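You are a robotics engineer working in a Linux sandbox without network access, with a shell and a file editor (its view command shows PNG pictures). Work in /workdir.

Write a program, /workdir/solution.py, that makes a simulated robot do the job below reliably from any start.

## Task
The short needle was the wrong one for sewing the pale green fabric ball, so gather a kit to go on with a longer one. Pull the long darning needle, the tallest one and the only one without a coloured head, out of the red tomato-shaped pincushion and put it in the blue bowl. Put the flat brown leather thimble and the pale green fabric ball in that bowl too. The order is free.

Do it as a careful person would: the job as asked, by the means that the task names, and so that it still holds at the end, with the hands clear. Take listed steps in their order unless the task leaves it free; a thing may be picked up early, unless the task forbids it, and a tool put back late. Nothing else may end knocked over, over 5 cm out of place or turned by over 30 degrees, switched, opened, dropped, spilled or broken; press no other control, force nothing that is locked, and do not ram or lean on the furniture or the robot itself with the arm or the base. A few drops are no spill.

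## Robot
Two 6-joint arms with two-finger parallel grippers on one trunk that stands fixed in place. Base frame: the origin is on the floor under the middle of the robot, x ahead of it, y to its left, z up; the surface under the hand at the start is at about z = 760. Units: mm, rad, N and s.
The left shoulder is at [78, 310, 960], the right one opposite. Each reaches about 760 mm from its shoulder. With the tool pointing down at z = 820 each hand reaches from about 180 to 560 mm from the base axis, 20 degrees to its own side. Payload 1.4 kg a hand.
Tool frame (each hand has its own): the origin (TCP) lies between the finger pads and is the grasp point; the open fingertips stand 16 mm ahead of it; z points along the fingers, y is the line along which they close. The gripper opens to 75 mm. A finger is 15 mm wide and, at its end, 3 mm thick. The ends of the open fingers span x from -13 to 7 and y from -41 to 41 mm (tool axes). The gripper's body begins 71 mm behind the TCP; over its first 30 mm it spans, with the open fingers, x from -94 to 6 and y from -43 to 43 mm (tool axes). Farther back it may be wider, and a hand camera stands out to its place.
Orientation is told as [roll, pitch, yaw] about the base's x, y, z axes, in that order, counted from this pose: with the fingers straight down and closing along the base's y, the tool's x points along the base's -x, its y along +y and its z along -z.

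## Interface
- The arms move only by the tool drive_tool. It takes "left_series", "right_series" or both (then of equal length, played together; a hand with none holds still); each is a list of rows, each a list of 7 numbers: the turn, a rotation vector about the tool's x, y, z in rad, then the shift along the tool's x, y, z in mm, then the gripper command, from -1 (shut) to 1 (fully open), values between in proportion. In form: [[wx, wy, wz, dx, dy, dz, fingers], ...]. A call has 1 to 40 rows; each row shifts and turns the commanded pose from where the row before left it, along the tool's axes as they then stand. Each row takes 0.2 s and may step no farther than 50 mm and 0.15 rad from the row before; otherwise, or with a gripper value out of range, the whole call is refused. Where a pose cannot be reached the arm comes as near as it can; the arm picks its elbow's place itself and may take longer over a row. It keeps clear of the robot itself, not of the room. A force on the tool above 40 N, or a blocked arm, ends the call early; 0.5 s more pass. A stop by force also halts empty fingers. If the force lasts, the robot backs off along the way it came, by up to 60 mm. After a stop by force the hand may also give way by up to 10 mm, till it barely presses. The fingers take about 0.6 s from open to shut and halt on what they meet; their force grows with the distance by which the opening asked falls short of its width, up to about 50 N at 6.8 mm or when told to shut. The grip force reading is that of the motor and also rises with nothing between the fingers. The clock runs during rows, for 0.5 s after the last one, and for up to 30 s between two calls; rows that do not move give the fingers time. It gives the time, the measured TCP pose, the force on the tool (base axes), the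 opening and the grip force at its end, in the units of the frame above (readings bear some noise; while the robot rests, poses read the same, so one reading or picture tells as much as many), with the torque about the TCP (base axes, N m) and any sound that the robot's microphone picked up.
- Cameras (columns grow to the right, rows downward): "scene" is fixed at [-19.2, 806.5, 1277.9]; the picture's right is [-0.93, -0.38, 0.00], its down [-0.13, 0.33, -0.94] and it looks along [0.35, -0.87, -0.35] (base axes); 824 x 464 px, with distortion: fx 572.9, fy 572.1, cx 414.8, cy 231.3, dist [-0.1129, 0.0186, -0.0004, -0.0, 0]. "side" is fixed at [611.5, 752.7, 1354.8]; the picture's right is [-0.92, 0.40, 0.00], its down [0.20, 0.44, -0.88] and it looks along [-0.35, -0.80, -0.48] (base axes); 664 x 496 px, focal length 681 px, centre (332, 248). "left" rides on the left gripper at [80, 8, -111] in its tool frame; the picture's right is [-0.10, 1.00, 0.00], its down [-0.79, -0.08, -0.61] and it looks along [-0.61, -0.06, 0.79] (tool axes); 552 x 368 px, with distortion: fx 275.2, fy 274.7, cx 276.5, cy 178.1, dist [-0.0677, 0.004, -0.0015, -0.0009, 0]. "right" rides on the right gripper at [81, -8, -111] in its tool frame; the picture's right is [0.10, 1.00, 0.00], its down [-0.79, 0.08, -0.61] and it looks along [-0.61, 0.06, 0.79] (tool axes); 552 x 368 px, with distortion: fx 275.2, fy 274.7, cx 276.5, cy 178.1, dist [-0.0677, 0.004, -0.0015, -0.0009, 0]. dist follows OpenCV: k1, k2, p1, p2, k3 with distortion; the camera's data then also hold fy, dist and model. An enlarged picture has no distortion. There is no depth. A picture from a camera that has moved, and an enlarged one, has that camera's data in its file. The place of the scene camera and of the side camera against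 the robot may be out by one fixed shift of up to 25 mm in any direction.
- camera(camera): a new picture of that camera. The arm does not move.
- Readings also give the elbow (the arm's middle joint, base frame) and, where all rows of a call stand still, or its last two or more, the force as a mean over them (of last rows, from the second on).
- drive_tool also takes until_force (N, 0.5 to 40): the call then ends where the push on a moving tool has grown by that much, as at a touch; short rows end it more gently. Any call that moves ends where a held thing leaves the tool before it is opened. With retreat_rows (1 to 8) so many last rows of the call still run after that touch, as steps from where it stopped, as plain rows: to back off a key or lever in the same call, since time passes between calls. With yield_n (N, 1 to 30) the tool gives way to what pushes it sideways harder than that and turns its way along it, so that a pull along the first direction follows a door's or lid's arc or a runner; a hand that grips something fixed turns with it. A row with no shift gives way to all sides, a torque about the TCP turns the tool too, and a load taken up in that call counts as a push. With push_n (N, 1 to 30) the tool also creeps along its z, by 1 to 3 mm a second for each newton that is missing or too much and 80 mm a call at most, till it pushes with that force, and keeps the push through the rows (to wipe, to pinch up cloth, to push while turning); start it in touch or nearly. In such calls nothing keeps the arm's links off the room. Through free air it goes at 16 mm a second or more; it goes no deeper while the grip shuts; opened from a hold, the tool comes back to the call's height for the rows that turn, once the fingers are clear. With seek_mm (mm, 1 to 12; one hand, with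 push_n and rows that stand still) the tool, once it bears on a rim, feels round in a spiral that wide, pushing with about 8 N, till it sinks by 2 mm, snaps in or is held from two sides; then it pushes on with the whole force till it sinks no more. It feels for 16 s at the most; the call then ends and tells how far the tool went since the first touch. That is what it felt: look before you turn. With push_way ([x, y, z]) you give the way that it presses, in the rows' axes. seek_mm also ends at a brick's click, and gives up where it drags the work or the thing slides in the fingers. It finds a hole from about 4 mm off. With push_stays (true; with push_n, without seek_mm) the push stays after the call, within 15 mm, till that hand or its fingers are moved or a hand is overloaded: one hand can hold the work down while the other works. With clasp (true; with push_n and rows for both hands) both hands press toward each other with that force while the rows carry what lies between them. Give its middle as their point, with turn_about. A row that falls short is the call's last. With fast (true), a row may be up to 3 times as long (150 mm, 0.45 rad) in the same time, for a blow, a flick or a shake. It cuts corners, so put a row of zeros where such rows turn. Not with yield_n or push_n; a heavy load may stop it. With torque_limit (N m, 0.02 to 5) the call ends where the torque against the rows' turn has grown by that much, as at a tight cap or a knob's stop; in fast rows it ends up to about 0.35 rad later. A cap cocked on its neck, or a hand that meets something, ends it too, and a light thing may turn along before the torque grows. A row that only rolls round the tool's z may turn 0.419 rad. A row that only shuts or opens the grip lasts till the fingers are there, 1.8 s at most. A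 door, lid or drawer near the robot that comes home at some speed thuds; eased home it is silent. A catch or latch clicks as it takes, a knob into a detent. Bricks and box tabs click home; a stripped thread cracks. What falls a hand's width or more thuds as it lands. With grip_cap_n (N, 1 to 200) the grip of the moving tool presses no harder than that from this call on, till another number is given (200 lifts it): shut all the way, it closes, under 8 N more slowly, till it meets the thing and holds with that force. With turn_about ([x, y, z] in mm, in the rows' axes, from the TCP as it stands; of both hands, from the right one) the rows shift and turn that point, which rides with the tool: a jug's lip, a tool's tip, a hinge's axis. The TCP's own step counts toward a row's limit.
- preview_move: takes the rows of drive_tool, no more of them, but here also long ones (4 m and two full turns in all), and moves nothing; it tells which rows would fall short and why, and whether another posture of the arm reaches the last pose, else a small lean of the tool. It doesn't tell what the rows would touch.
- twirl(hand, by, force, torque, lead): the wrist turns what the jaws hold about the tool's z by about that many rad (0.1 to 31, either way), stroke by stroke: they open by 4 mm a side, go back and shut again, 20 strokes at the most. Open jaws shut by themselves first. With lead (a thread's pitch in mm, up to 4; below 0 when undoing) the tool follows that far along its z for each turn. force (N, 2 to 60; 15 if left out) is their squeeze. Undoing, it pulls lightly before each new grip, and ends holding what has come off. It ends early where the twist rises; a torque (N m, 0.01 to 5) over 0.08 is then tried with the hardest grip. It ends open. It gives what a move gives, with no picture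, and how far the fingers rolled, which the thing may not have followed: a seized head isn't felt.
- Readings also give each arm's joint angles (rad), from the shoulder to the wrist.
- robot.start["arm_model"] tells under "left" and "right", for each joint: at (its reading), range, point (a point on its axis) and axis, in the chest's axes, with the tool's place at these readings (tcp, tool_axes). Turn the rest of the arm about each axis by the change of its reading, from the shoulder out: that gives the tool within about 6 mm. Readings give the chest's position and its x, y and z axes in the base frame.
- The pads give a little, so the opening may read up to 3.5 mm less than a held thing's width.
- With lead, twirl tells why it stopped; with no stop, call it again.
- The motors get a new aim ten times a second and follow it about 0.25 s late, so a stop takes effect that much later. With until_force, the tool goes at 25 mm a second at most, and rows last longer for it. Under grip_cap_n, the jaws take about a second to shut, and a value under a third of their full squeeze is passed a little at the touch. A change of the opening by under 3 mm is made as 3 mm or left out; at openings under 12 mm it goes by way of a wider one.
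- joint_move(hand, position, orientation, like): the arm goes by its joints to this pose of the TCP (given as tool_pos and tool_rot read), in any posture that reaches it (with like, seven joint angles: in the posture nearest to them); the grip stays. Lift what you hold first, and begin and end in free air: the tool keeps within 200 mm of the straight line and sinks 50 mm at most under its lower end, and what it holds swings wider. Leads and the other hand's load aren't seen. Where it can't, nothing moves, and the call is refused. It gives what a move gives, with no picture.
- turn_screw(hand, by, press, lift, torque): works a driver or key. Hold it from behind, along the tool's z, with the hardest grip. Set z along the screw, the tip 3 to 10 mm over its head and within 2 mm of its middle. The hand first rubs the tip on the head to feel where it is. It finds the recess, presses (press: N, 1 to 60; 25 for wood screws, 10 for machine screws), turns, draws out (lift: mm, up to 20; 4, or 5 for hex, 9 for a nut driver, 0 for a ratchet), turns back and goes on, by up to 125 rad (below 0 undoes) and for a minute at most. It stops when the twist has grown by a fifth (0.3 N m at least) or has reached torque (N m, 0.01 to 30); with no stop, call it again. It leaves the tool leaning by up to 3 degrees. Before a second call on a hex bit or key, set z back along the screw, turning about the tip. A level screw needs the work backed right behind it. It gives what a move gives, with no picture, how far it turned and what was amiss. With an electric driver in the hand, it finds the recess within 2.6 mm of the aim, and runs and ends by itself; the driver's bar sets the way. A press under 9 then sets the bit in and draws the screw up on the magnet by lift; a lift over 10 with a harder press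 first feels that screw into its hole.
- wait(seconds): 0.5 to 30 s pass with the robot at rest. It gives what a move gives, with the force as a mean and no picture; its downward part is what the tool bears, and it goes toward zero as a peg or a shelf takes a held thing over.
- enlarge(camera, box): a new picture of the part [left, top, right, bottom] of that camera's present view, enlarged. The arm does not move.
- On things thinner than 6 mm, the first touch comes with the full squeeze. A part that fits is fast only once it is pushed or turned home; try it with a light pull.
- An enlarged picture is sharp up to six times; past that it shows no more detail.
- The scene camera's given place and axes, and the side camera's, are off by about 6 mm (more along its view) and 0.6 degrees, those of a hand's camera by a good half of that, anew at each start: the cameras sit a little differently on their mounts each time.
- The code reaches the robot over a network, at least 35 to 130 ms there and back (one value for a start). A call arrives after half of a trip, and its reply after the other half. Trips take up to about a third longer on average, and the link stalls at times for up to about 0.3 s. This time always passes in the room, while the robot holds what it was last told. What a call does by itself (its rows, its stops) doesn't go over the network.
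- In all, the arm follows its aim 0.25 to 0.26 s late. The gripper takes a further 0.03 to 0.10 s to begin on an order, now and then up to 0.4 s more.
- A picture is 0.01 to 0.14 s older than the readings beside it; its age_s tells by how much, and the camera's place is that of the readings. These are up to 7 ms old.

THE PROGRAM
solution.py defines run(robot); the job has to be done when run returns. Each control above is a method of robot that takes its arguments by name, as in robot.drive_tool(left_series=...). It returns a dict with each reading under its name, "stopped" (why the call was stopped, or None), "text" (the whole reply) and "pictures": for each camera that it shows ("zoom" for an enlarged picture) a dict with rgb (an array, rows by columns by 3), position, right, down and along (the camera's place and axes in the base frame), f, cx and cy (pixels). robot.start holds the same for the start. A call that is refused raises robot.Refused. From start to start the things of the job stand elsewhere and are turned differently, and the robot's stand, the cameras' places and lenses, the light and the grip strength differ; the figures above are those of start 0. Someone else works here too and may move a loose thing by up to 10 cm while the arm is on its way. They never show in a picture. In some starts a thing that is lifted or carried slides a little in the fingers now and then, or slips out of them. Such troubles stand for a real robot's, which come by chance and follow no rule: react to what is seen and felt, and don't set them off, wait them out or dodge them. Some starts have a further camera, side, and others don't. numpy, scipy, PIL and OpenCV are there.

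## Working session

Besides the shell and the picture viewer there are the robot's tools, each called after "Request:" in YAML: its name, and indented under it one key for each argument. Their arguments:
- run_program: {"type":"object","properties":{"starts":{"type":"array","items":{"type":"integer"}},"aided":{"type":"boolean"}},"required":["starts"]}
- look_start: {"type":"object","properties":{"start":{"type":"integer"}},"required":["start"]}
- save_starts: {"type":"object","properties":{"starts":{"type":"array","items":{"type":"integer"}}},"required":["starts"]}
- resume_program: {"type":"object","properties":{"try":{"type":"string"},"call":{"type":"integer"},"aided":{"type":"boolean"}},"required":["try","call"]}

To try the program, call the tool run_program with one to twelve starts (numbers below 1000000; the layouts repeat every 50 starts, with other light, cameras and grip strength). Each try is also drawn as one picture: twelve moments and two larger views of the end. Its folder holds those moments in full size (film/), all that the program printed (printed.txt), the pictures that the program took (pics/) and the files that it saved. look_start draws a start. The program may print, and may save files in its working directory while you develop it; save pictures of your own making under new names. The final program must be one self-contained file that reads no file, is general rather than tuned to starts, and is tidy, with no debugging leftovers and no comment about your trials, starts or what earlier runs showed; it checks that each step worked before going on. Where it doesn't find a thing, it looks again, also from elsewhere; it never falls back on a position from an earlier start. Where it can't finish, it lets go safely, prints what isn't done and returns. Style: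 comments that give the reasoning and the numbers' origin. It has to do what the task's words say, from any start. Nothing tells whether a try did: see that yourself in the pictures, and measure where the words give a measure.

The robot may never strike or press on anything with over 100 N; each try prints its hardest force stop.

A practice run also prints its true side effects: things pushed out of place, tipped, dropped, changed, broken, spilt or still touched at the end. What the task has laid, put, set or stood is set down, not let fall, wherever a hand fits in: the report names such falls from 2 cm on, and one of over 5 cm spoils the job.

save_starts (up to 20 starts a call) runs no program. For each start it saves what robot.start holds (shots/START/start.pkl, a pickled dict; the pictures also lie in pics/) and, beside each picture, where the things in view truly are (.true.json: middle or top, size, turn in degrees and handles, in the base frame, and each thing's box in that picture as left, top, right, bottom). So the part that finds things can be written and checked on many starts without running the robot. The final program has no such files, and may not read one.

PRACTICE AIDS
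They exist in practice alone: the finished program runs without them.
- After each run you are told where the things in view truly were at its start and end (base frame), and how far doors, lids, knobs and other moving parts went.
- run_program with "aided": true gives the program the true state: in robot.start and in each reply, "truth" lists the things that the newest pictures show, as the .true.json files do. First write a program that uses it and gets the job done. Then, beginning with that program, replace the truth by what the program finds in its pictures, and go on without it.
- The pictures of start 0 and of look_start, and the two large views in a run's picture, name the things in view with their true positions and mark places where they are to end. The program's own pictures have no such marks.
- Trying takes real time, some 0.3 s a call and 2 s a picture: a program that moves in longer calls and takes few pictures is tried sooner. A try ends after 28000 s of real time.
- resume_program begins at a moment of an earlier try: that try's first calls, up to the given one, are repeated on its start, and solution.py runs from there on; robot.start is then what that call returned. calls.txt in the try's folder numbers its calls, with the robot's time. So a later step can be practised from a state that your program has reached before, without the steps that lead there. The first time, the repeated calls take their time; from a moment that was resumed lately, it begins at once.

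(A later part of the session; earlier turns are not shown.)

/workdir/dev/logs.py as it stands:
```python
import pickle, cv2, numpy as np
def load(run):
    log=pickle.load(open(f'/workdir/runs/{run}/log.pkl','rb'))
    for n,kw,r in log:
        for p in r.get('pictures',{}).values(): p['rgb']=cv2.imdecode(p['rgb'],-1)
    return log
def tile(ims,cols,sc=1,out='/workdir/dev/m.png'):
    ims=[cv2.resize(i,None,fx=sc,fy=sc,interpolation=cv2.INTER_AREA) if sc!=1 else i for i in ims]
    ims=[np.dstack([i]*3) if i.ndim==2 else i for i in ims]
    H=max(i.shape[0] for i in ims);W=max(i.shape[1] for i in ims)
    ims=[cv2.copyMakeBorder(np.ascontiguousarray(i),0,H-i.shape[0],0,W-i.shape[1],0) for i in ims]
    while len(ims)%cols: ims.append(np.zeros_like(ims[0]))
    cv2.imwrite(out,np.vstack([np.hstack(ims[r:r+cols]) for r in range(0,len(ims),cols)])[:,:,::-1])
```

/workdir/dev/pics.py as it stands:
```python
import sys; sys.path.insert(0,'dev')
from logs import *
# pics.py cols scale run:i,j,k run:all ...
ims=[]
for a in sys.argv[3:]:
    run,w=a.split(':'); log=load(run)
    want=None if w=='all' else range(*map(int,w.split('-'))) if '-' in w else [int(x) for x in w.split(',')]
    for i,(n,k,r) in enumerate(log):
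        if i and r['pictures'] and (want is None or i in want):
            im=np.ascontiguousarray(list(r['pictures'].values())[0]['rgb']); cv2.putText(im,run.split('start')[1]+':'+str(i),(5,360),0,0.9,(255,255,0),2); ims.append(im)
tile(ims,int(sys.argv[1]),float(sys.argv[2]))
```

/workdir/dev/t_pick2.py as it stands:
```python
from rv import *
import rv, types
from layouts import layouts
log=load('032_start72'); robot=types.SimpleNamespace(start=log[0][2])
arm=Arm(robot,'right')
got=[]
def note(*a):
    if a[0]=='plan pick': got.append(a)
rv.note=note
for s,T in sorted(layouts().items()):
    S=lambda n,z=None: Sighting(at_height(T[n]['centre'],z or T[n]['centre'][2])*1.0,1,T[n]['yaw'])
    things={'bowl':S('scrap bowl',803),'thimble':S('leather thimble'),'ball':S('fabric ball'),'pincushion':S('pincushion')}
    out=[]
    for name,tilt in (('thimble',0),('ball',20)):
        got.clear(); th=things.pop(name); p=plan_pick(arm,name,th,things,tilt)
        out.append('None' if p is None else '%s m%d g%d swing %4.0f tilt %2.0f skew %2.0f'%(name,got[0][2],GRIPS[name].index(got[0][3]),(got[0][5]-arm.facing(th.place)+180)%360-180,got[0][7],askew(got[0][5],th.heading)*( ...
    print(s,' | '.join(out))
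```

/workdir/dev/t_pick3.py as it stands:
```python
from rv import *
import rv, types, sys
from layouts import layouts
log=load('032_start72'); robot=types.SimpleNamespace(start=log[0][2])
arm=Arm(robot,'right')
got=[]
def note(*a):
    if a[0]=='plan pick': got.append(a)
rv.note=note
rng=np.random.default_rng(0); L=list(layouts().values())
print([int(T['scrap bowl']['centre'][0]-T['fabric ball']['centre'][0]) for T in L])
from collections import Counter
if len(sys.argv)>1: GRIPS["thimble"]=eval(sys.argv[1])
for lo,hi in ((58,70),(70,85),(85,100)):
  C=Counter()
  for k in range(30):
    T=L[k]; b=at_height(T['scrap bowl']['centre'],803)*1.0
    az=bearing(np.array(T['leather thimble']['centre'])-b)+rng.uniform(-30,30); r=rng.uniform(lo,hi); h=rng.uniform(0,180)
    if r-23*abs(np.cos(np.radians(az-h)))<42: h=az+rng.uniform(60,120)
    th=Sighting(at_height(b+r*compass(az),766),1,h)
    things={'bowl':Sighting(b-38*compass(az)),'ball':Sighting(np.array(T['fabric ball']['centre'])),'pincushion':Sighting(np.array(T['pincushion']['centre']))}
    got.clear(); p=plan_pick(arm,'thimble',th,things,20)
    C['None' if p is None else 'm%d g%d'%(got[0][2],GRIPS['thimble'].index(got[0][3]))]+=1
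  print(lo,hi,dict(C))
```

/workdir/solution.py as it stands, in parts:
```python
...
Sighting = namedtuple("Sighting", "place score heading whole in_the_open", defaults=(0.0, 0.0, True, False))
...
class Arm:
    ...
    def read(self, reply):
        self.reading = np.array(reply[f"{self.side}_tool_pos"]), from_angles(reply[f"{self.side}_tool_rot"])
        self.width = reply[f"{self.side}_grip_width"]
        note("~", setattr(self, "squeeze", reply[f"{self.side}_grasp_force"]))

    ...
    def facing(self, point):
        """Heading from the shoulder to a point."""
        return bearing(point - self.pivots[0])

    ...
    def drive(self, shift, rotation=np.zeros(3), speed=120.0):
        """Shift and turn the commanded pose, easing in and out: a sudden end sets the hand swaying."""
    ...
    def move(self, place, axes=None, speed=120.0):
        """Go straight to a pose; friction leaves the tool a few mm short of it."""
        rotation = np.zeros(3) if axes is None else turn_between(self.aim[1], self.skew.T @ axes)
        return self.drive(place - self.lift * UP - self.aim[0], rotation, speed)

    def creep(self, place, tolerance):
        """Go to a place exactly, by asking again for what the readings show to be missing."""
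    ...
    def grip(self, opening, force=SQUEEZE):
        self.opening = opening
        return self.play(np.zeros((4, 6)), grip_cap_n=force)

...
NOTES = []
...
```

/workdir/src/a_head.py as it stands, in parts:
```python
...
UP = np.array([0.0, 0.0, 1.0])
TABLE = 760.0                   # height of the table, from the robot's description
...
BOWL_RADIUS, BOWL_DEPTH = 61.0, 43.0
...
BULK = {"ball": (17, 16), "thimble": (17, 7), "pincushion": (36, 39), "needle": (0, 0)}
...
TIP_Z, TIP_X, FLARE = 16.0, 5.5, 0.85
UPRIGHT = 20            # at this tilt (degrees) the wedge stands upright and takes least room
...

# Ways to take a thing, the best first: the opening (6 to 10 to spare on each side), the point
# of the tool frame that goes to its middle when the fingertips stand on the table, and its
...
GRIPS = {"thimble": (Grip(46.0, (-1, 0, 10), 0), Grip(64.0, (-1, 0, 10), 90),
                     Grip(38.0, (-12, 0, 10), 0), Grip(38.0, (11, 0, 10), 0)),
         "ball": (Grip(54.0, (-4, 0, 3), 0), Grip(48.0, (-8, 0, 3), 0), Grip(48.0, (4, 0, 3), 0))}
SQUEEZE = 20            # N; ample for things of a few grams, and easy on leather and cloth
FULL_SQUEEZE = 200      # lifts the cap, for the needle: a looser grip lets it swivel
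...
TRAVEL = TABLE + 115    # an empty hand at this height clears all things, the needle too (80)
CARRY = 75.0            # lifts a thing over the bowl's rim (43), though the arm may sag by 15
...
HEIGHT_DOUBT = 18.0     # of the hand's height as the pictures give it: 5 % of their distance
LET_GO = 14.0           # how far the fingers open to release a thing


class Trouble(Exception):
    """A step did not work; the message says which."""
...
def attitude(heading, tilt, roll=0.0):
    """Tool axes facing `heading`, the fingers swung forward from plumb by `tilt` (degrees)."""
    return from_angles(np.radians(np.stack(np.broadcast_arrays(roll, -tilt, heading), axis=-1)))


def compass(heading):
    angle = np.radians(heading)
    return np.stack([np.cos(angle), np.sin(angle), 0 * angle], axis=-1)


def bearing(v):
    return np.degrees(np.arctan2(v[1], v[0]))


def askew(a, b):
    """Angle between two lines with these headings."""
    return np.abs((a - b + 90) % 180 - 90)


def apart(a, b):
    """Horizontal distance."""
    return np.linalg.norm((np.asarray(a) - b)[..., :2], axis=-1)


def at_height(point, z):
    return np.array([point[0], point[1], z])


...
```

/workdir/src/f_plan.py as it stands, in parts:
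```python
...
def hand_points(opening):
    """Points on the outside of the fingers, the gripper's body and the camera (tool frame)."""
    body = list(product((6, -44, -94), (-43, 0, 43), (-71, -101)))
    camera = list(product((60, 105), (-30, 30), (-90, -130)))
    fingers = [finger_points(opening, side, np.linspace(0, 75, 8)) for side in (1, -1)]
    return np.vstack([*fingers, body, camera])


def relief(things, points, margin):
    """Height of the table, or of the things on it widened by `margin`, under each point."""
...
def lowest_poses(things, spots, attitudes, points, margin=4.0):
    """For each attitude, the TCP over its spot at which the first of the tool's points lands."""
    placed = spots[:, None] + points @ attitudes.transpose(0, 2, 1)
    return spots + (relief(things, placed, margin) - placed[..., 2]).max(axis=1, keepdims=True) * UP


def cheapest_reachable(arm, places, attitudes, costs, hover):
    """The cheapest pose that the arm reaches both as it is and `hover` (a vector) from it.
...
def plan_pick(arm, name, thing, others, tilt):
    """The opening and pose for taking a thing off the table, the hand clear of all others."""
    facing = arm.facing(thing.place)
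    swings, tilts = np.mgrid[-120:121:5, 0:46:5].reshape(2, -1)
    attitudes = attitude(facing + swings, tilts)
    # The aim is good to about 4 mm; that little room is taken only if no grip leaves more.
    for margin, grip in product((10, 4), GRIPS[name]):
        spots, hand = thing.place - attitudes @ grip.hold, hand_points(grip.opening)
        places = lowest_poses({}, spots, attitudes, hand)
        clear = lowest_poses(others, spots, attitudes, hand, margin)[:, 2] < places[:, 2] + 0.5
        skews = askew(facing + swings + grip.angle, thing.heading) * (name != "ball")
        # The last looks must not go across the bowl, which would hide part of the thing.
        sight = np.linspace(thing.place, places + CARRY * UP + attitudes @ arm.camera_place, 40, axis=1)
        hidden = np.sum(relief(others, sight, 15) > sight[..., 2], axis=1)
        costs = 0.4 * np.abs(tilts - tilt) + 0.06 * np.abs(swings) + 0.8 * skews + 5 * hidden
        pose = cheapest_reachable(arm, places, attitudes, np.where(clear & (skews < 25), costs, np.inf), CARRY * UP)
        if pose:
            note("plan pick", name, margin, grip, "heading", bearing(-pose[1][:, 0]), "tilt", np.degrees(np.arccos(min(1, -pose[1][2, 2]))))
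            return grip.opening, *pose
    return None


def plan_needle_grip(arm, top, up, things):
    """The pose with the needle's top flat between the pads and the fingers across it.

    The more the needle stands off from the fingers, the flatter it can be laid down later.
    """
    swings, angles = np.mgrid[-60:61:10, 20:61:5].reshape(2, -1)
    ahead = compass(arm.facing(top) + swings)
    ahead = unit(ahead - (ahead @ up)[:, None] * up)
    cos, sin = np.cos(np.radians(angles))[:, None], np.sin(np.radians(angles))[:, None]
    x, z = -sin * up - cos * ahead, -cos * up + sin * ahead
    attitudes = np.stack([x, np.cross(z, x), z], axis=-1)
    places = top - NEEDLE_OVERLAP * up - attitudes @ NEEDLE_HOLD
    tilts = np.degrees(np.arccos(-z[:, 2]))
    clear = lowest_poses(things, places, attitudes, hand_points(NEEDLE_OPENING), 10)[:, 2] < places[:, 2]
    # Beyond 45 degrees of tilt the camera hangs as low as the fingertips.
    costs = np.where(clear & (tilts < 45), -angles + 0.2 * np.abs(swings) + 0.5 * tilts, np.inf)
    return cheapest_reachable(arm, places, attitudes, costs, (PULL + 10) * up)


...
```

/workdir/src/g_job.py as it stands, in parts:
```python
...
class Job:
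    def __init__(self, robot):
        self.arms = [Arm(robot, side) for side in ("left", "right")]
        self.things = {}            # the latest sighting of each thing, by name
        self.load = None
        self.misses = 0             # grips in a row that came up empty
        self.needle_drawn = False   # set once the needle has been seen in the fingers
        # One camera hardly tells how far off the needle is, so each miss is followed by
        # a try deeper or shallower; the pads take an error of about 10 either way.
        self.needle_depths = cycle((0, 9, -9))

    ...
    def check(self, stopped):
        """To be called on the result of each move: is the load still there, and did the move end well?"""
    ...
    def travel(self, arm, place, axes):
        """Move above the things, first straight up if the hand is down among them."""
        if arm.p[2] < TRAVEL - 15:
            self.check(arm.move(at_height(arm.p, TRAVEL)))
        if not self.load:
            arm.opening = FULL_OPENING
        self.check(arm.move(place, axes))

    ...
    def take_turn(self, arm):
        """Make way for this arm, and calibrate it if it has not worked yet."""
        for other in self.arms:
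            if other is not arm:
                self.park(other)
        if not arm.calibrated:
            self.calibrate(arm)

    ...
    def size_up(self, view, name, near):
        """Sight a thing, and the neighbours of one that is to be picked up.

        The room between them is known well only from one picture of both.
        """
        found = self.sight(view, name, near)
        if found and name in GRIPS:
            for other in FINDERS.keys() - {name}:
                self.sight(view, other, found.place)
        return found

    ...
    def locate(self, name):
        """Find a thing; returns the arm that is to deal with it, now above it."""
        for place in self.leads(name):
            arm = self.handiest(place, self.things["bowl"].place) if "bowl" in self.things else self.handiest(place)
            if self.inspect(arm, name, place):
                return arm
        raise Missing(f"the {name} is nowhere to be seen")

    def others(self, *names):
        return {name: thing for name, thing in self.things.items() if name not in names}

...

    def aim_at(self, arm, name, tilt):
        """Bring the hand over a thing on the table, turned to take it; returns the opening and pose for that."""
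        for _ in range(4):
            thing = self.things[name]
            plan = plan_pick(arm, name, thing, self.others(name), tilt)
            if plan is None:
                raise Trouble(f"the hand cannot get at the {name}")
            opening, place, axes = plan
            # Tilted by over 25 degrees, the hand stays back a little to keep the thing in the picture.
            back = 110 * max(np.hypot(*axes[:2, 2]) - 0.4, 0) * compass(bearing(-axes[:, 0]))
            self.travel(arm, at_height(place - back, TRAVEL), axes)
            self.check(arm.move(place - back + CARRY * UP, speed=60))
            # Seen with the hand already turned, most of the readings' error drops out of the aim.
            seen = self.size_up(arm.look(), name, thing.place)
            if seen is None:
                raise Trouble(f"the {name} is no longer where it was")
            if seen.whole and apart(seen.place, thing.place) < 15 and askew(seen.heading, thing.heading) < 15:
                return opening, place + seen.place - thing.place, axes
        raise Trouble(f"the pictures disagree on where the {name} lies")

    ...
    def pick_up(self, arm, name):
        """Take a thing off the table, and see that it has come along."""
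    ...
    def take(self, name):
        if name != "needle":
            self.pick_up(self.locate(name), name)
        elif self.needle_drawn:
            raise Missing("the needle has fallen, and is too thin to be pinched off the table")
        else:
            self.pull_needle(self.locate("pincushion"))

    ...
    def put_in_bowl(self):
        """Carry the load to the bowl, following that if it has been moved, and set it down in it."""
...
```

```bash
cd /workdir && cp -r src dev/src_035 && python3 - <<'E'
def sub(p,old,new):
    s=open(p).read(); assert s.count(old)==1,(p,old,s.count(old)); open(p,'w').write(s.replace(old,new))
s=open('src/a_head.py').read()
a=s.index('# Ways to take a thing'); b=s.index('SQUEEZE = 20 ')
s=s[:a]+'''# The opening for a thing (10 to spare on each side, 7 in a tight spot), and the point of the
# tool frame that goes to its middle when the fingertips stand on the table.
OPENINGS = {"thimble": (46.0, 39.0), "ball": (54.0, 46.0)}
HOLD = {"thimble": (-1, 0, 10), "ball": (-4, 0, 3)}
'''+s[b:]
s=s.replace('''LET_GO = 14.0           # how far the fingers open to release a thing
''','''LET_GO = 14.0           # how far the fingers open to release a thing
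ELBOW_ROOM = 30.0       # that the fingers need between the bowl's rim and a thing's middle
NUDGE = 36.0            # the bowl may be slid this far to make that room: within 50 it is in its place
''')
open('src/a_head.py','w').write(s)

s=open('src/f_plan.py').read()
a=s.index('    # The aim is good to about 4 mm'); b=s.index('def plan_needle_grip')
s=s[:a]+'''    spots, skews = thing.place - attitudes @ HOLD[name], askew(facing + swings, thing.heading) * (name != "ball")
    # The last looks should not go across the bowl, which would hide part of the thing.
    sight = np.linspace(thing.place, spots + CARRY * UP + attitudes @ arm.camera_place, 40, axis=1)
    hidden = np.sum(relief(others, sight, 15) > sight[..., 2], axis=1)
    costs = 0.4 * np.abs(tilts - tilt) + 0.06 * np.abs(swings) + 0.8 * skews + 5 * hidden
    # The aim is good to about 4 mm; that little room is taken only where there is no more.
    for opening, margin in product(OPENINGS[name], (10, 4)):
        places = lowest_poses({}, spots, attitudes, hand_points(opening))
        clear = lowest_poses(others, spots, attitudes, hand_points(opening), margin)[:, 2] < places[:, 2] + 0.5
        pose = cheapest_reachable(arm, places, attitudes, np.where(clear & (skews < 25), costs, np.inf), CARRY * UP)
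        if pose:
            note("plan pick", name, margin, opening, "heading", bearing(-pose[1][:, 0]), "tilt", np.degrees(np.arccos(min(1, -pose[1][2, 2]))))
            return opening, *pose
    return None


def plan_nudge(arm, bowl, thing, others):
    """The pose from which shut fingers slide the bowl away from a thing, and the shift that does it.

    They meet the rim 15 above their tips, where they are about 18 across, and slant over it
    so that the bowl can't tip. They set out 12 short of it.
    """
    axes = attitude(arm.facing(bowl), UPRIGHT)
    for swing in 0, 20, -20, 40, -40:
        way = compass(bearing(bowl - thing) + swing)
        place = bowl - (BOWL_RADIUS + 9 + 12) * way - 15 * UP - TIP_Z * axes[:, 2]
        if lowest_poses(others, place[None], axes[None], hand_points(0.0))[0, 2] < place[2] \\
                and relief(others, bowl + NUDGE * way, BOWL_RADIUS) == TABLE:
            return place, axes, (12 + NUDGE) * way
    return None


'''+s[b:]
open('src/f_plan.py','w').write(s)

p='src/g_job.py'
sub(p,'if found and name in GRIPS:','if found and name in HOLD:')
sub(p,'''        self.needle_drawn = False ''','''        self.nudged = False         # the bowl is slid aside once at most
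        self.needle_drawn = False ''')
sub(p,'''    def aim_at(self, arm, name, tilt):''','''    def make_room(self, arm, name):
        """Slide the bowl away from a thing that has fallen too close to it; returns whether it did."""
        bowl, thing = self.things["bowl"].place, self.things[name].place
        if self.nudged or apart(bowl, thing) > BOWL_RADIUS + ELBOW_ROOM:
            return False
        plan = plan_nudge(arm, bowl, thing, self.others("bowl"))
        if plan is None:
            return False
        place, axes, shift = plan
        self.travel(arm, at_height(place, TRAVEL), axes)
        arm.grip(0.0)
        self.check(arm.move(place + 10 * UP, speed=50) or arm.creep(place, 2.0))
        self.nudged = True
        self.check(arm.drive(shift, speed=25) or arm.drive(-0.3 * shift, speed=25))
        note("nudged", place, shift, arm.p)
        return True

    def aim_at(self, arm, name, tilt):''')
sub(p,'''        if name != "needle":
            self.pick_up(self.locate(name), name)
''','''        if name != "needle":
            arm = self.locate(name)
            self.pick_up(self.locate(name) if self.make_room(arm, name) else arm, name)
''')
E
grep -n GRIPS src/*; cat > dev/exp_near.py <<'E'

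def _run(robot):
    job = Job(robot); arm = job.arms[1]; job.take_turn(arm)
    def truth(key): return [t for n, k, r in robot.log for t in r.get('truth', []) if key in t['name']][-1]
    rng = np.random.default_rng(int(abs(arm.first_picture['position'][0]) * 100))
    job.locate("bowl")
    for name, key, count in (("thimble", "leather", 3), ("ball", "fabric ball", 1)):
        for k in range(count + 1):
            t, b = truth(key), truth('bowl'); d = np.array(t['centre']) - b['centre']
            state = 'r %.0f az %.0f rel %.0f tilt %s' % (np.hypot(*d[:2]), bearing(d), askew(bearing(d), t['yaw']), t['tilt'])
            if np.hypot(*d[:2]) < 45: note('EXP', name, 'in bowl'); break
            try:
                job.load = None; job.nudged = False
                if k: job.things[name] = Sighting(at_height(t['centre'], TABLE + BULK[name][1]))
                n0 = len(NOTES)
                job.take(name); b2 = truth('bowl'); arm = job.load.arm
                note('EXP', name, state, '-> width', arm.width, 'nudged', job.nudged, 'bowl moved', np.array(b2['centre']) - b['centre'], b2['yaw'] - b['yaw'], [n[n.index('pick') + 5:] for n in NOTES[n0:] if 'plan pick' in n][-1])
                if k == count:
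                    job.put_in_bowl(); break
                b = np.array(truth('bowl')['centre']); az = bearing(np.array([400, -100, 0]) - b) + rng.uniform(-50, 50) if k != 1 else rng.choice([-20, 160, 180])
                spot = b + rng.uniform(68, 78) * compass(az)
                axes = attitude(arm.facing(spot) + rng.uniform(-80, 80), 10)
                job.travel(arm, at_height(spot, 865), axes)
                for _ in range(2):
                    miss = (spot - truth(key)['centre']) * [1, 1, 0]
                    job.check(arm.drive(miss + (824 - arm.p[2]) * UP, speed=40))
                job.load = None; arm.grip(arm.width + 12); arm.move(at_height(arm.p, TRAVEL))
            except Trouble as e:
                note('EXP', name, state, 'TROUBLE', str(e)[:60], 'nudged', job.nudged, 'bowl moved', apart(truth('bowl')['centre'], np.array(b['centre'] if isinstance(b, dict) else b)))
E
dev/build.sh dev && cat dev/exp_near.py >> solution.py; cd dev; sed -i "s/GRIPS\['thimble'\].index(got\[0\]\[3\])/got[0][3]/" t_pick3.py; sed -i "s/GRIPS\[name\].index(got\[0\]\[3\])/got[0][3]/" t_pick2.py; python3 t_pick3.py | tail -3; python3 t_pick2.py | grep -c 'm10 g46.*m10 g54'
```

```text
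1484 solution.py
58 70 {'m4 g46': 8, 'm10 g46': 22}
70 85 {'m10 g46': 29, 'm4 g39': 1}
85 100 {'m10 g46': 29, 'm4 g46': 1}
30
```

Request:
run_program:
  starts: [69,73,76,79]
  aided: true

```text
start 69: the program ran to its end; ended at 333 s after 223 calls; force stops 0; side effects: scrap bowl was pushed out of place; thimble was dropped, not set down; leather thimble was let fall 10 cm into its place; fabric ball was let fall 5 cm into its place; picture: runs/036_start69/film.png
truly, at the start (base frame, mm): scrap bowl middle [437.0, -16.0, 782.0], turned 157.0 degrees; leather thimble middle [368.0, -225.0, 766.0], turned 113.0 degrees; fabric ball middle [380.0, -130.0, 775.0], turned -90.0 degrees; pot of finished beads middle [630.0, 465.0, 790.0], turned 10.0 degrees; finished fabric bead middle [630.0, 436.0, 777.0], turned -90.0 degrees; finished fabric bead middle [630.0, 465.0, 777.0], turned -90.0 degrees; finished fabric bead middle [630.0, 493.0, 777.0], turned -90.0 degrees; pincushion middle [520.0, 150.0, 782.0], turned 90.0 degrees; finished fabric bead middle [655.0, 451.0, 777.0], turned -90.0 degrees; finished fabric bead middle [655.0, 479.0, 777.0], turned -90.0 degrees; bail of the pot of finished beads middle [680.0, 474.0, 822.0], turned to -0.0 degrees (shut 0.0, open 165.0)
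truly, at the end (base frame, mm): long darning needle middle [533.0, 169.0, 811.0], turned -124.0 degrees; scrap bowl middle [501.0, 16.0, 782.0], turned 155.0 degrees; leather thimble middle [466.0, -3.0, 786.0], turned -129.0 degrees; fabric ball middle [435.0, -1.0, 777.0], turned -85.0 degrees; glass-headed pin middle [516.0, 127.0, 802.0], turned 81.0 degrees; glass-headed pin middle [502.0, 140.0, 804.0], turned 30.0 degrees; glass-headed pin middle [498.0, 159.0, 802.0], turned -21.0 degrees; glass-headed pin middle [534.0, 135.0, 804.0], turned 133.0 degrees; glass-headed pin middle [514.0, 169.0, 804.0], turned -73.0 degrees; pincushion middle [520.0, 150.0, 782.0], turned 90.0 degrees; glass-headed pin middle [543.0, 152.0, 802.0], turned -176.0 degrees; stray fabric scrap middle [684.0, -9.0, 766.0], its own corners [[678.0, 5.0, 766.0], [677.0, -17.0, 766.0], [689.0, -18.0, 766.0], [690.0, -7.0, 766.0]], 100% lying open; fabric scrap middle [730.0, -76.0, 766.0], its own corners [[727.0, -71.0, 766.0], [725.0, -81.0, 766.0], [732.0, -84.0, 766.0], [735.0, -70.0, 767.0]], 100% lying open; frosted craft mat middle [735.0, 100.0, 765.0], turned -90.0 degrees; fabric scrap middle [752.0, -37.0, 766.0], its own corners [[749.0, -30.0, 766.0], [748.0, -42.0, 766.0], [758.0, -40.0, 766.0], [758.0, -40.0, 766.0]], 100% lying open; fabric scrap middle [748.0, -58.0, 766.0], its own corners [[743.0, -57.0, 766.0], [743.0, -62.0, 766.0], [753.0, -62.0, 766.0], [752.0, -52.0, 766.0]], 100% lying open
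truly, parts that move: bail of the pot of finished beads turns from 0 (shut) to 165 (open) degrees: -0 at the start, -0 to -0 on the way, -0 at the end; sewing box lid turns from 0 (shut) to 93 (open) degrees: -0 at the start, -0 to -0 on the way, -0 at the end

start 73: the program ran to its end; ended at 525 s after 334 calls; force stops 0; side effects: thimble on the floor; scrap bowl was pushed out of place; picture: runs/036_start73/film.png
truly, at the start (base frame, mm): scrap bowl middle [326.0, 58.0, 782.0], turned 145.0 degrees; leather thimble middle [410.0, -194.0, 766.0], turned 59.0 degrees; fabric ball middle [380.0, -80.0, 775.0], turned -90.0 degrees; pot of finished beads middle [630.0, 515.0, 790.0], turned 10.0 degrees; pincushion middle [520.0, 200.0, 782.0], turned 90.0 degrees; finished fabric bead middle [630.0, 515.0, 777.0], turned -90.0 degrees; finished fabric bead middle [630.0, 543.0, 777.0], turned -90.0 degrees; sewing box lid middle [692.0, -231.0, 813.0], turned to -0.0 degrees (shut 0.0, open 93.0)
truly, at the end (base frame, mm): scrap bowl middle [298.0, 103.0, 782.0], turned 143.0 degrees; leather thimble middle [462.0, 187.0, 4.0], turned 59.0 degrees; fabric ball middle [302.0, 97.0, 783.0], turned 167.0 degrees; pincushion middle [520.0, 200.0, 782.0], turned 90.0 degrees; stray fabric scrap middle [684.0, 41.0, 766.0], its own corners [[678.0, 55.0, 766.0], [677.0, 33.0, 766.0], [689.0, 32.0, 766.0], [690.0, 43.0, 766.0]], 100% lying open; thread spool middle [618.0, -590.0, 797.0], turned -90.0 degrees
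truly, parts that move: sewing box lid turns from 0 (shut) to 93 (open) degrees: -0 at the start, -0 to -0 on the way, -0 at the end; top drawer of the notions chest slides from 0 (shut) to 140 (open) mm: 0 at the start, 0 to 0 on the way, 0 at the end; lid of the recipe box turns from 0 (shut) to 110 (open) degrees: -0 at the start, -0 to -0 on the way, -0 at the end; second drawer of the notions chest slides from 0 (shut) to 140 (open) mm: 0 at the start, 0 to 0 on the way, 0 at the end; third drawer of the notions chest slides from 0 (shut) to 140 (open) mm: 0 at the start, 0 to 0 on the way, 0 at the end; bail of the pot of finished beads turns from 0 (shut) to 165 (open) degrees: -0 at the start, -0 to -0 on the way, -0 at the end; bottom drawer of the notions chest slides from 0 (shut) to 140 (open) mm: 0 at the start, 0 to 0 on the way, 0 at the end; craft scale tare button slides from 0 (shut) to 2 (open) mm: -0 at the start, -0 to -0 on the way, -0 at the end

start 76: the program ran to its end; ended at 240 s after 153 calls; force stops 0; side effects: thimble was dropped, not set down; leather thimble was let fall 9 cm into its place; picture: runs/036_start76/film.png
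truly, at the start (base frame, mm): scrap bowl middle [527.0, 58.0, 782.0], turned -47.0 degrees; leather thimble middle [531.0, -60.0, 766.0], turned -171.0 degrees; fabric ball middle [430.0, -80.0, 775.0], turned -90.0 degrees
truly, at the end (base frame, mm): scrap bowl middle [538.0, 75.0, 782.0], turned -51.0 degrees; leather thimble middle [545.0, 51.0, 777.0], turned -175.0 degrees; fabric ball middle [530.0, 84.0, 782.0], turned -94.0 degrees; glass-headed pin middle [566.0, 177.0, 802.0], turned 81.0 degrees; glass-headed pin middle [552.0, 190.0, 804.0], turned 30.0 degrees; glass-headed pin middle [584.0, 185.0, 804.0], turned 133.0 degrees; pincushion middle [570.0, 200.0, 782.0], turned 90.0 degrees; stray fabric scrap middle [734.0, 41.0, 766.0], its own corners [[728.0, 55.0, 766.0], [727.0, 33.0, 766.0], [739.0, 32.0, 766.0], [740.0, 43.0, 766.0]], 100% lying open; frosted craft mat middle [785.0, 150.0, 765.0], turned -90.0 degrees; fabric scrap middle [780.0, -26.0, 766.0], its own corners [[777.0, -21.0, 766.0], [775.0, -31.0, 766.0], [782.0, -34.0, 766.0], [785.0, -20.0, 767.0]], 100% lying open; stray fabric scrap middle [810.0, 126.0, 766.0], its own corners [[799.0, 131.0, 766.0], [796.0, 125.0, 766.0], [828.0, 120.0, 766.0], [817.0, 129.0, 766.0]], 100% lying open; fabric scrap middle [798.0, -8.0, 766.0], its own corners [[793.0, -7.0, 766.0], [793.0, -13.0, 766.0], [803.0, -12.0, 766.0], [802.0, -2.0, 766.0]], 100% lying open; fabric scrap middle [795.0, -24.0, 766.0], its own corners [[786.0, -19.0, 767.0], [784.0, -28.0, 766.0], [803.0, -29.0, 766.0], [809.0, -20.0, 766.0]], 100% lying open; fabric scrap middle [799.0, -16.0, 766.0], its own corners [[790.0, -11.0, 766.0], [787.0, -21.0, 766.0], [810.0, -22.0, 766.0], [810.0, -11.0, 766.0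]], 100% lying open; fabric scrap middle [812.0, -2.0, 766.0], its own corners [[809.0, 10.0, 766.0], [808.0, -12.0, 766.0], [812.0, -12.0, 766.0], [820.0, 6.0, 767.0]], 100% lying open; fabric scrap middle [819.0, 13.0, 766.0], its own corners [[816.0, 20.0, 766.0], [812.0, 9.0, 766.0], [820.0, 6.0, 766.0], [827.0, 17.0, 766.0]], 100% lying open
truly, parts that move: sewing box lid turns from 0 (shut) to 93 (open) degrees: -0 at the start, -0 to -0 on the way, -0 at the end

start 79: the program ran to its end; ended at 497 s after 342 calls; force stops 0; side effects: leather thimble was let fall 4 cm into its place; picture: runs/036_start79/film.png
truly, at the start (base frame, mm): scrap bowl middle [308.0, 113.0, 782.0], turned 14.0 degrees; leather thimble middle [404.0, -118.0, 766.0], turned -40.0 degrees; fabric ball middle [330.0, -80.0, 775.0], turned -90.0 degrees; pot of finished beads middle [580.0, 515.0, 790.0], turned 10.0 degrees; finished fabric bead middle [580.0, 486.0, 777.0], turned -90.0 degrees; finished fabric bead middle [580.0, 515.0, 777.0], turned -90.0 degrees; finished fabric bead middle [580.0, 543.0, 777.0], turned -90.0 degrees; pincushion middle [470.0, 200.0, 782.0], turned 90.0 degrees; finished fabric bead middle [605.0, 501.0, 777.0], turned -90.0 degrees; finished fabric bead middle [605.0, 529.0, 777.0], turned -90.0 degrees; bail of the pot of finished beads middle [630.0, 524.0, 822.0], turned to -0.0 degrees (shut 0.0, open 165.0)
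truly, at the end (base frame, mm): scrap bowl middle [308.0, 113.0, 782.0], turned 14.0 degrees; leather thimble middle [328.0, 45.0, 766.0], turned 22.0 degrees; fabric ball middle [307.0, 115.0, 782.0], turned 3.0 degrees; glass-headed pin middle [466.0, 177.0, 802.0], turned 81.0 degrees; pincushion middle [470.0, 200.0, 782.0], turned 90.0 degrees; stray fabric scrap middle [634.0, 41.0, 766.0], its own corners [[628.0, 55.0, 766.0], [627.0, 33.0, 766.0], [639.0, 32.0, 766.0], [640.0, 43.0, 766.0]], 100% lying open; frosted craft mat middle [685.0, 150.0, 765.0], turned -90.0 degrees; fabric scrap middle [680.0, -26.0, 766.0], its own corners [[677.0, -21.0, 766.0], [675.0, -31.0, 766.0], [682.0, -34.0, 766.0], [685.0, -20.0, 767.0]], 100% lying open; stray fabric scrap middle [710.0, 126.0, 766.0], its own corners [[699.0, 131.0, 766.0], [696.0, 125.0, 766.0], [728.0, 120.0, 766.0], [717.0, 130.0, 766.0]], 100% lying open; fabric scrap middle [685.0, -31.0, 766.0], its own corners [[683.0, -27.0, 767.0], [681.0, -35.0, 766.0], [687.0, -36.0, 766.0], [689.0, -27.0, 766.0]], 100% lying open; fabric scrap middle [698.0, -8.0, 766.0], its own corners [[693.0, -7.0, 766.0], [693.0, -12.0, 766.0], [703.0, -12.0, 766.0], [702.0, -2.0, 766.0]], 100% lying open; second drawer of the notions chest middle [682.0, -410.0, 889.0], slid to 0.0 (shut 0.0, open 140.0); fabric scrap middle [695.0, -24.0, 766.0], its own corners [[686.0, -19.0, 767.0], [684.0, -28.0, 766.0], [703.0, -29.0, 766.0], [709.0, -20.0, 766.0]], 100% lying open; fabric scrap middle [699.0, -16.0, 766.0], its own corners [[690.0, -11.0, 766.0], [687.0, -21.0, 766.0], [710.0, -22.0, 766.0], [710.0, -10.0, 766.0]], 100% lying open; fabric scrap middle [698.0, -36.0, 766.0], its own corners [[692.0, -31.0, 766.0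], [699.0, -40.0, 766.0], [702.0, -41.0, 766.0], [700.0, -33.0, 766.0]], 100% lying open; fabric scrap middle [712.0, -2.0, 766.0], its own corners [[709.0, 11.0, 766.0], [708.0, -11.0, 766.0], [712.0, -12.0, 766.0], [720.0, 7.0, 767.0]], 100% lying open
truly, parts that move: bail of the pot of finished beads turns from 0 (shut) to 165 (open) degrees: -0 at the start, -0 to -0 on the way, -0 at the end; sewing box lid turns from 0 (shut) to 93 (open) degrees: -0 at the start, -0 to -0 on the way, -0 at the end; top drawer of the notions chest slides from 0 (shut) to 140 (open) mm: 0 at the start, 0 to 0 on the way, 0 at the end; second drawer of the notions chest slides from 0 (shut) to 140 (open) mm: 0 at the start, 0 to 0 on the way, 0 at the end; lid of the recipe box turns from 0 (shut) to 110 (open) degrees: -0 at the start, -0 to -0 on the way, -0 at the end; third drawer of the notions chest slides from 0 (shut) to 140 (open) mm: 0 at the start, 0 to 0 on the way, 0 at the end; bottom drawer of the notions chest slides from 0 (shut) to 140 (open) mm: 0 at the start, 0 to 0 on the way, 0 at the end
```

```bash
cd /workdir && for d in runs/036_*; do echo $d; grep -hE 'EXP|nudged' $d/notes.txt | cut -c1-200; done
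```

```text
runs/036_start69
[36] EXP thimble r 220 az -108 rel 41 tilt 0 -> width 18.90 nudged False bowl moved [0. 0. 0.] 0.00 thimble 10 46.00 heading -66.23 tilt 0.00
[51] nudged [354.5 -59.1 803. ] [41.9 23.5  0. ] [379.  -43.3 792.3]
[75] EXP thimble r 87 az -150 rel 85 tilt 169 -> width 18.20 nudged True bowl moved [22. 11.  0.] 0.00 thimble 10 46.00 heading 124.36 tilt 20.00
[90] nudged [374.7   1.1 803. ] [47.8 -4.  -0. ] [407.3  -5.2 793.2]
[114] EXP thimble r 71 az 178 rel 53 tilt 169 -> width 9.00 nudged True bowl moved [29. -4.  0.] -5.00 thimble 10 46.00 heading 47.74 tilt 35.00
[129] nudged [445.6 -80.3 803. ] [22.2 42.5  0. ] [456.  -53.1 791.5]
[152] EXP thimble r 69 az -116 rel 70 tilt 169 -> width 18.20 nudged True bowl moved [13. 25.  0.] 3.00 thimble 10 46.00 heading 10.12 tilt 45.00
[183] EXP thimble r 69 az -116 rel 70 tilt 169 TROUBLE the bowl does not stay in its place nudged True bowl moved 28.18
[214] EXP ball r 190 az -130 rel 40 tilt 0 -> width 25.00 nudged False bowl moved [0. 0. 0.] 0.00 ball 10 54.00 heading -53.36 tilt 25.00
[223] EXP ball r 68 az -166 rel 81 tilt 98 TROUBLE the hand cannot get at the ball nudged False bowl moved 0.00
runs/036_start73
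[46] EXP thimble r 266 az -72 rel 49 tilt 0 -> width 18.80 nudged False bowl moved [0. 0. 0.] 0.00 thimble 10 46.00 heading 57.08 tilt 0.00
[95] nudged [401.1  30.1 803. ] [-44.9  16.9   0. ] [368.3  39.9 797.4]
[120] EXP thimble r 71 az -18 rel 86 tilt 0 -> width 19.20 nudged True bowl moved [-22.  13.   0.] -4.00 thimble 4 39.00 heading -113.00 tilt 0.00
[192] EXP thimble r 196 az 36 rel 23 tilt 169 TROUBLE the thimble is nowhere to be seen nudged False bowl moved 0.00
[262] EXP thimble r 196 az 36 rel 23 tilt 169 TROUBLE the thimble is nowhere to be seen nudged False bowl moved 0.00
[285] EXP ball r 169 az -63 rel 27 tilt 0 -> width 24.40 nudged False bowl moved [0. 0. 0.] 0.00 ball 10 54.00 heading 34.69 tilt 20.00
[301] nudged [321.    4.4 803. ] [-11.7  46.6   0. ] [314.5  39.8 800.7]
[324] EXP ball r 76 az -96 rel 44 tilt 35 -> width 21.20 nudged True bowl moved [-6. 29.  0.] 2.00 ball 10 54.00 heading -61.23 tilt 20.00
runs/036_start76
[49] EXP thimble r 118 az -88 rel 83 tilt 0 -> width 18.70 nudged False bowl moved [0. 0. 0.] 0.00 thimble 10 46.00 heading 7.47 tilt 20.00
[65] nudged [482.1 -19.1 803. ] [24.1 41.5  0. ] [496.5  10.8 794. ]
[87] EXP thimble r 85 az -119 rel 81 tilt 169 -> width 18.70 nudged True bowl moved [11. 16.  0.] -3.00 thimble 10 46.00 heading -27.29 tilt 30.00
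[93] EXP thimble in bowl
[115] EXP ball r 188 az -125 rel 35 tilt 0 -> width 23.80 nudged False bowl moved [0. 0. 0.] 0.00 ball 10 54.00 heading -46.33 tilt 20.00
[143] EXP ball r 127 az -125 rel 36 tilt 142 -> width 23.30 nudged False bowl moved [0. 0. 0.] 0.00 ball 10 54.00 heading -38.29 tilt 20.00
runs/036_start79
[46] EXP thimble r 250 az -67 rel 27 tilt 0 -> width 18.60 nudged False bowl moved [0. 0. 0.] 0.00 thimble 10 46.00 heading -42.58 tilt 0.00
[129] EXP thimble r 71 az -74 rel 84 tilt 0 TROUBLE the thimble is nowhere to be seen nudged False bowl moved 0.00
[202] EXP thimble r 71 az -74 rel 84 tilt 0 TROUBLE the thimble is nowhere to be seen nudged False bowl moved 0.00
[281] EXP thimble r 71 az -74 rel 84 tilt 0 TROUBLE the thimble is nowhere to be seen nudged False bowl moved 0.00
[303] EXP ball r 194 az -83 rel 7 tilt 0 -> width 23.90 nudged False bowl moved [0. 0. 0.] 0.00 ball 10 54.00 heading -53.26 tilt 20.00
[332] EXP ball r 117 az -113 rel 69 tilt 166 -> width 23.60 nudged False bowl moved [0. 0. 0.] 0.00 ball 10 54.00 heading -54.31 tilt 20.00
```

```bash
cd /workdir && grep -E '^\[(15[3-9]|1[6-8][0-9]|22[0-3])\]' runs/036_start69/notes.txt | cut -c1-200; grep -E '^\[(5[0-9]|[6-9][0-9])\]' runs/036_start79/notes.txt | cut -c1-200; python3 dev/pics.py 4 0.6 036_start69:153-184 036_start69:222-224 036_start79:52-100
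```

```text
[155] sight bowl (([494.7  17.1 803. ] 0.24 0.00 True))
[159] sight bowl (([500.8  18.2 803. ] 0.73 0.00 True) ([560.6 -34.7 803. ] 0.12 0.00 True))
[163] sight bowl (([498.6  23.9 803. ] 0.29 0.00 True))
[167] sight bowl (([500.7  18.3 803. ] 0.74 0.00 True) ([560.3 -34.9 803. ] 0.12 0.00 True))
[171] sight bowl (([498.7  24.8 803. ] 0.28 0.00 True))
[175] sight bowl (([500.5  17.7 803. ] 0.75 0.00 True) ([560.5 -35.3 803. ] 0.11 0.00 True))
[179] sight bowl (([498.4  23.2 803. ] 0.29 0.00 True))
[183] sight bowl (([500.6  17.8 803. ] 0.74 0.00 True) ([560.3 -35.2 803. ] 0.12 0.00 True))
[183] EXP thimble r 69 az -116 rel 70 tilt 169 TROUBLE the bowl does not stay in its place nudged True bowl moved 28.18
[223] sight ball (([437.5  -1.3 775.5] 0.96 0.00 True))
[223] sight pincushion ()
[223] sight bowl (([500.8  17.3 803. ] 0.71 0.00 True) ([562.6  -6.6 803. ] 0.20 0.00 True))
[223] sight thimble (([480.   -7.9 766. ] 0.37 275.75 True))
[223] tilt ball 20
[223] EXP ball r 68 az -166 rel 81 tilt 98 TROUBLE the hand cannot get at the ball nudged False bowl moved 0.00
[56] sight thimble ()
[70] sight thimble ()
[73] sight thimble (([332.8 -57.1 766. ] 0.24 266.39 False))
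[85] sight thimble (([333.4 -54.1 766. ] 0.14 256.04 True))
```

View /workdir/dev/m.png

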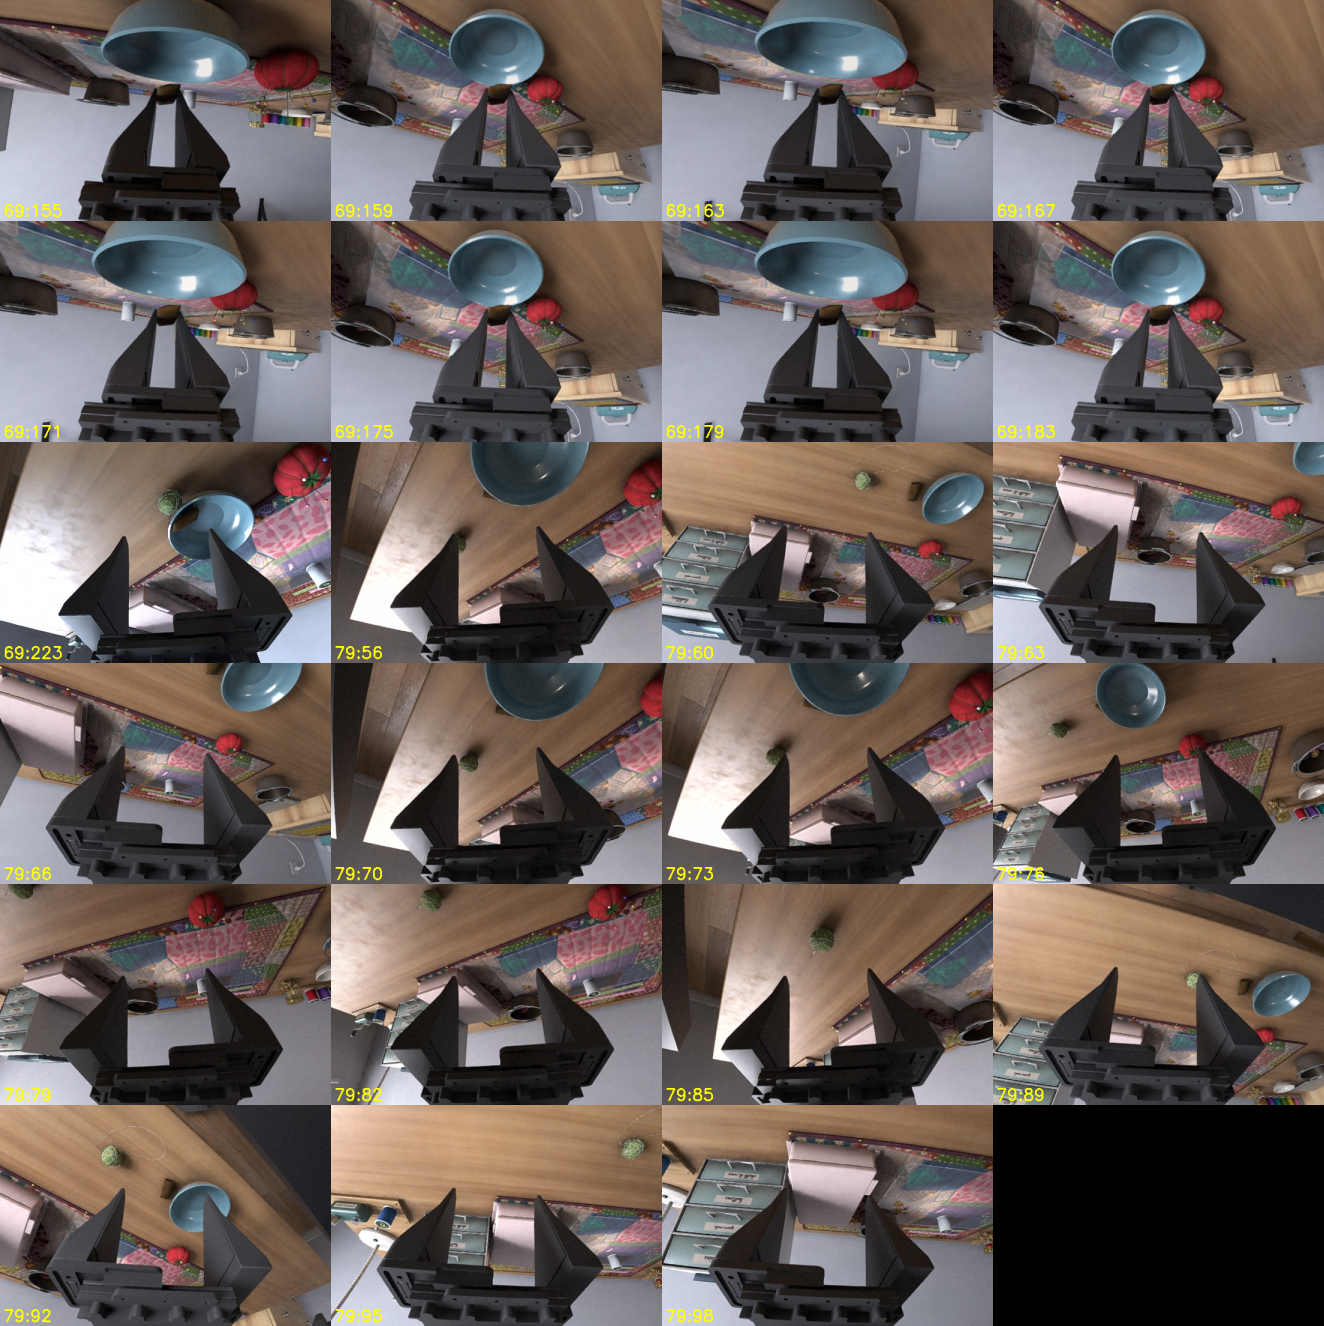

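```bash
cd /workdir && python3 - <<'E'
import glob,re
out=[]
for f in sorted(glob.glob('runs/02[6-9]_*/notes.txt')+glob.glob('runs/03[0-2]_*/notes.txt')):
    L=open(f).read().split('\n')
    for i,l in enumerate(L):
        m=re.search(r'set down (\w+).*axes z \[\s*(\S+)\s+(\S+)\s+(\S+?)\s*\]',l)
        if m:
            s=[x for x in L[max(0,i-3):i] if 'sight bowl' in x]
            sc=re.search(r'\] (\d\.\d\d)',s[-1])
            out.append((float(sc.group(1)),m.group(1),m.group(4),f[5:-10]))
out.sort(); print(len(out)); print(out[:14])
E
```

```text
105
[(0.36, 'thimble', '-1.', '028_start53'), (0.43, 'ball', '-0.9', '030_start26'), (0.43, 'ball', '-0.9', '030_start27'), (0.43, 'ball', '-0.9', '030_start54'), (0.43, 'ball', '-0.9', '032_start66'), (0.44, 'ball', '-0.9', '028_start27'), (0.44, 'ball', '-0.9', '031_start57'), (0.46, 'thimble', '-0.9', '030_start26'), (0.47, 'ball', '-0.9', '030_start54'), (0.47, 'ball', '-0.9', '031_start59'), (0.48, 'ball', '-0.9', '031_start62'), (0.48, 'thimble', '-0.9', '031_start62'), (0.49, 'ball', '-0.9', '032_start63'), (0.52, 'ball', '-0.9', '030_start53')]
```

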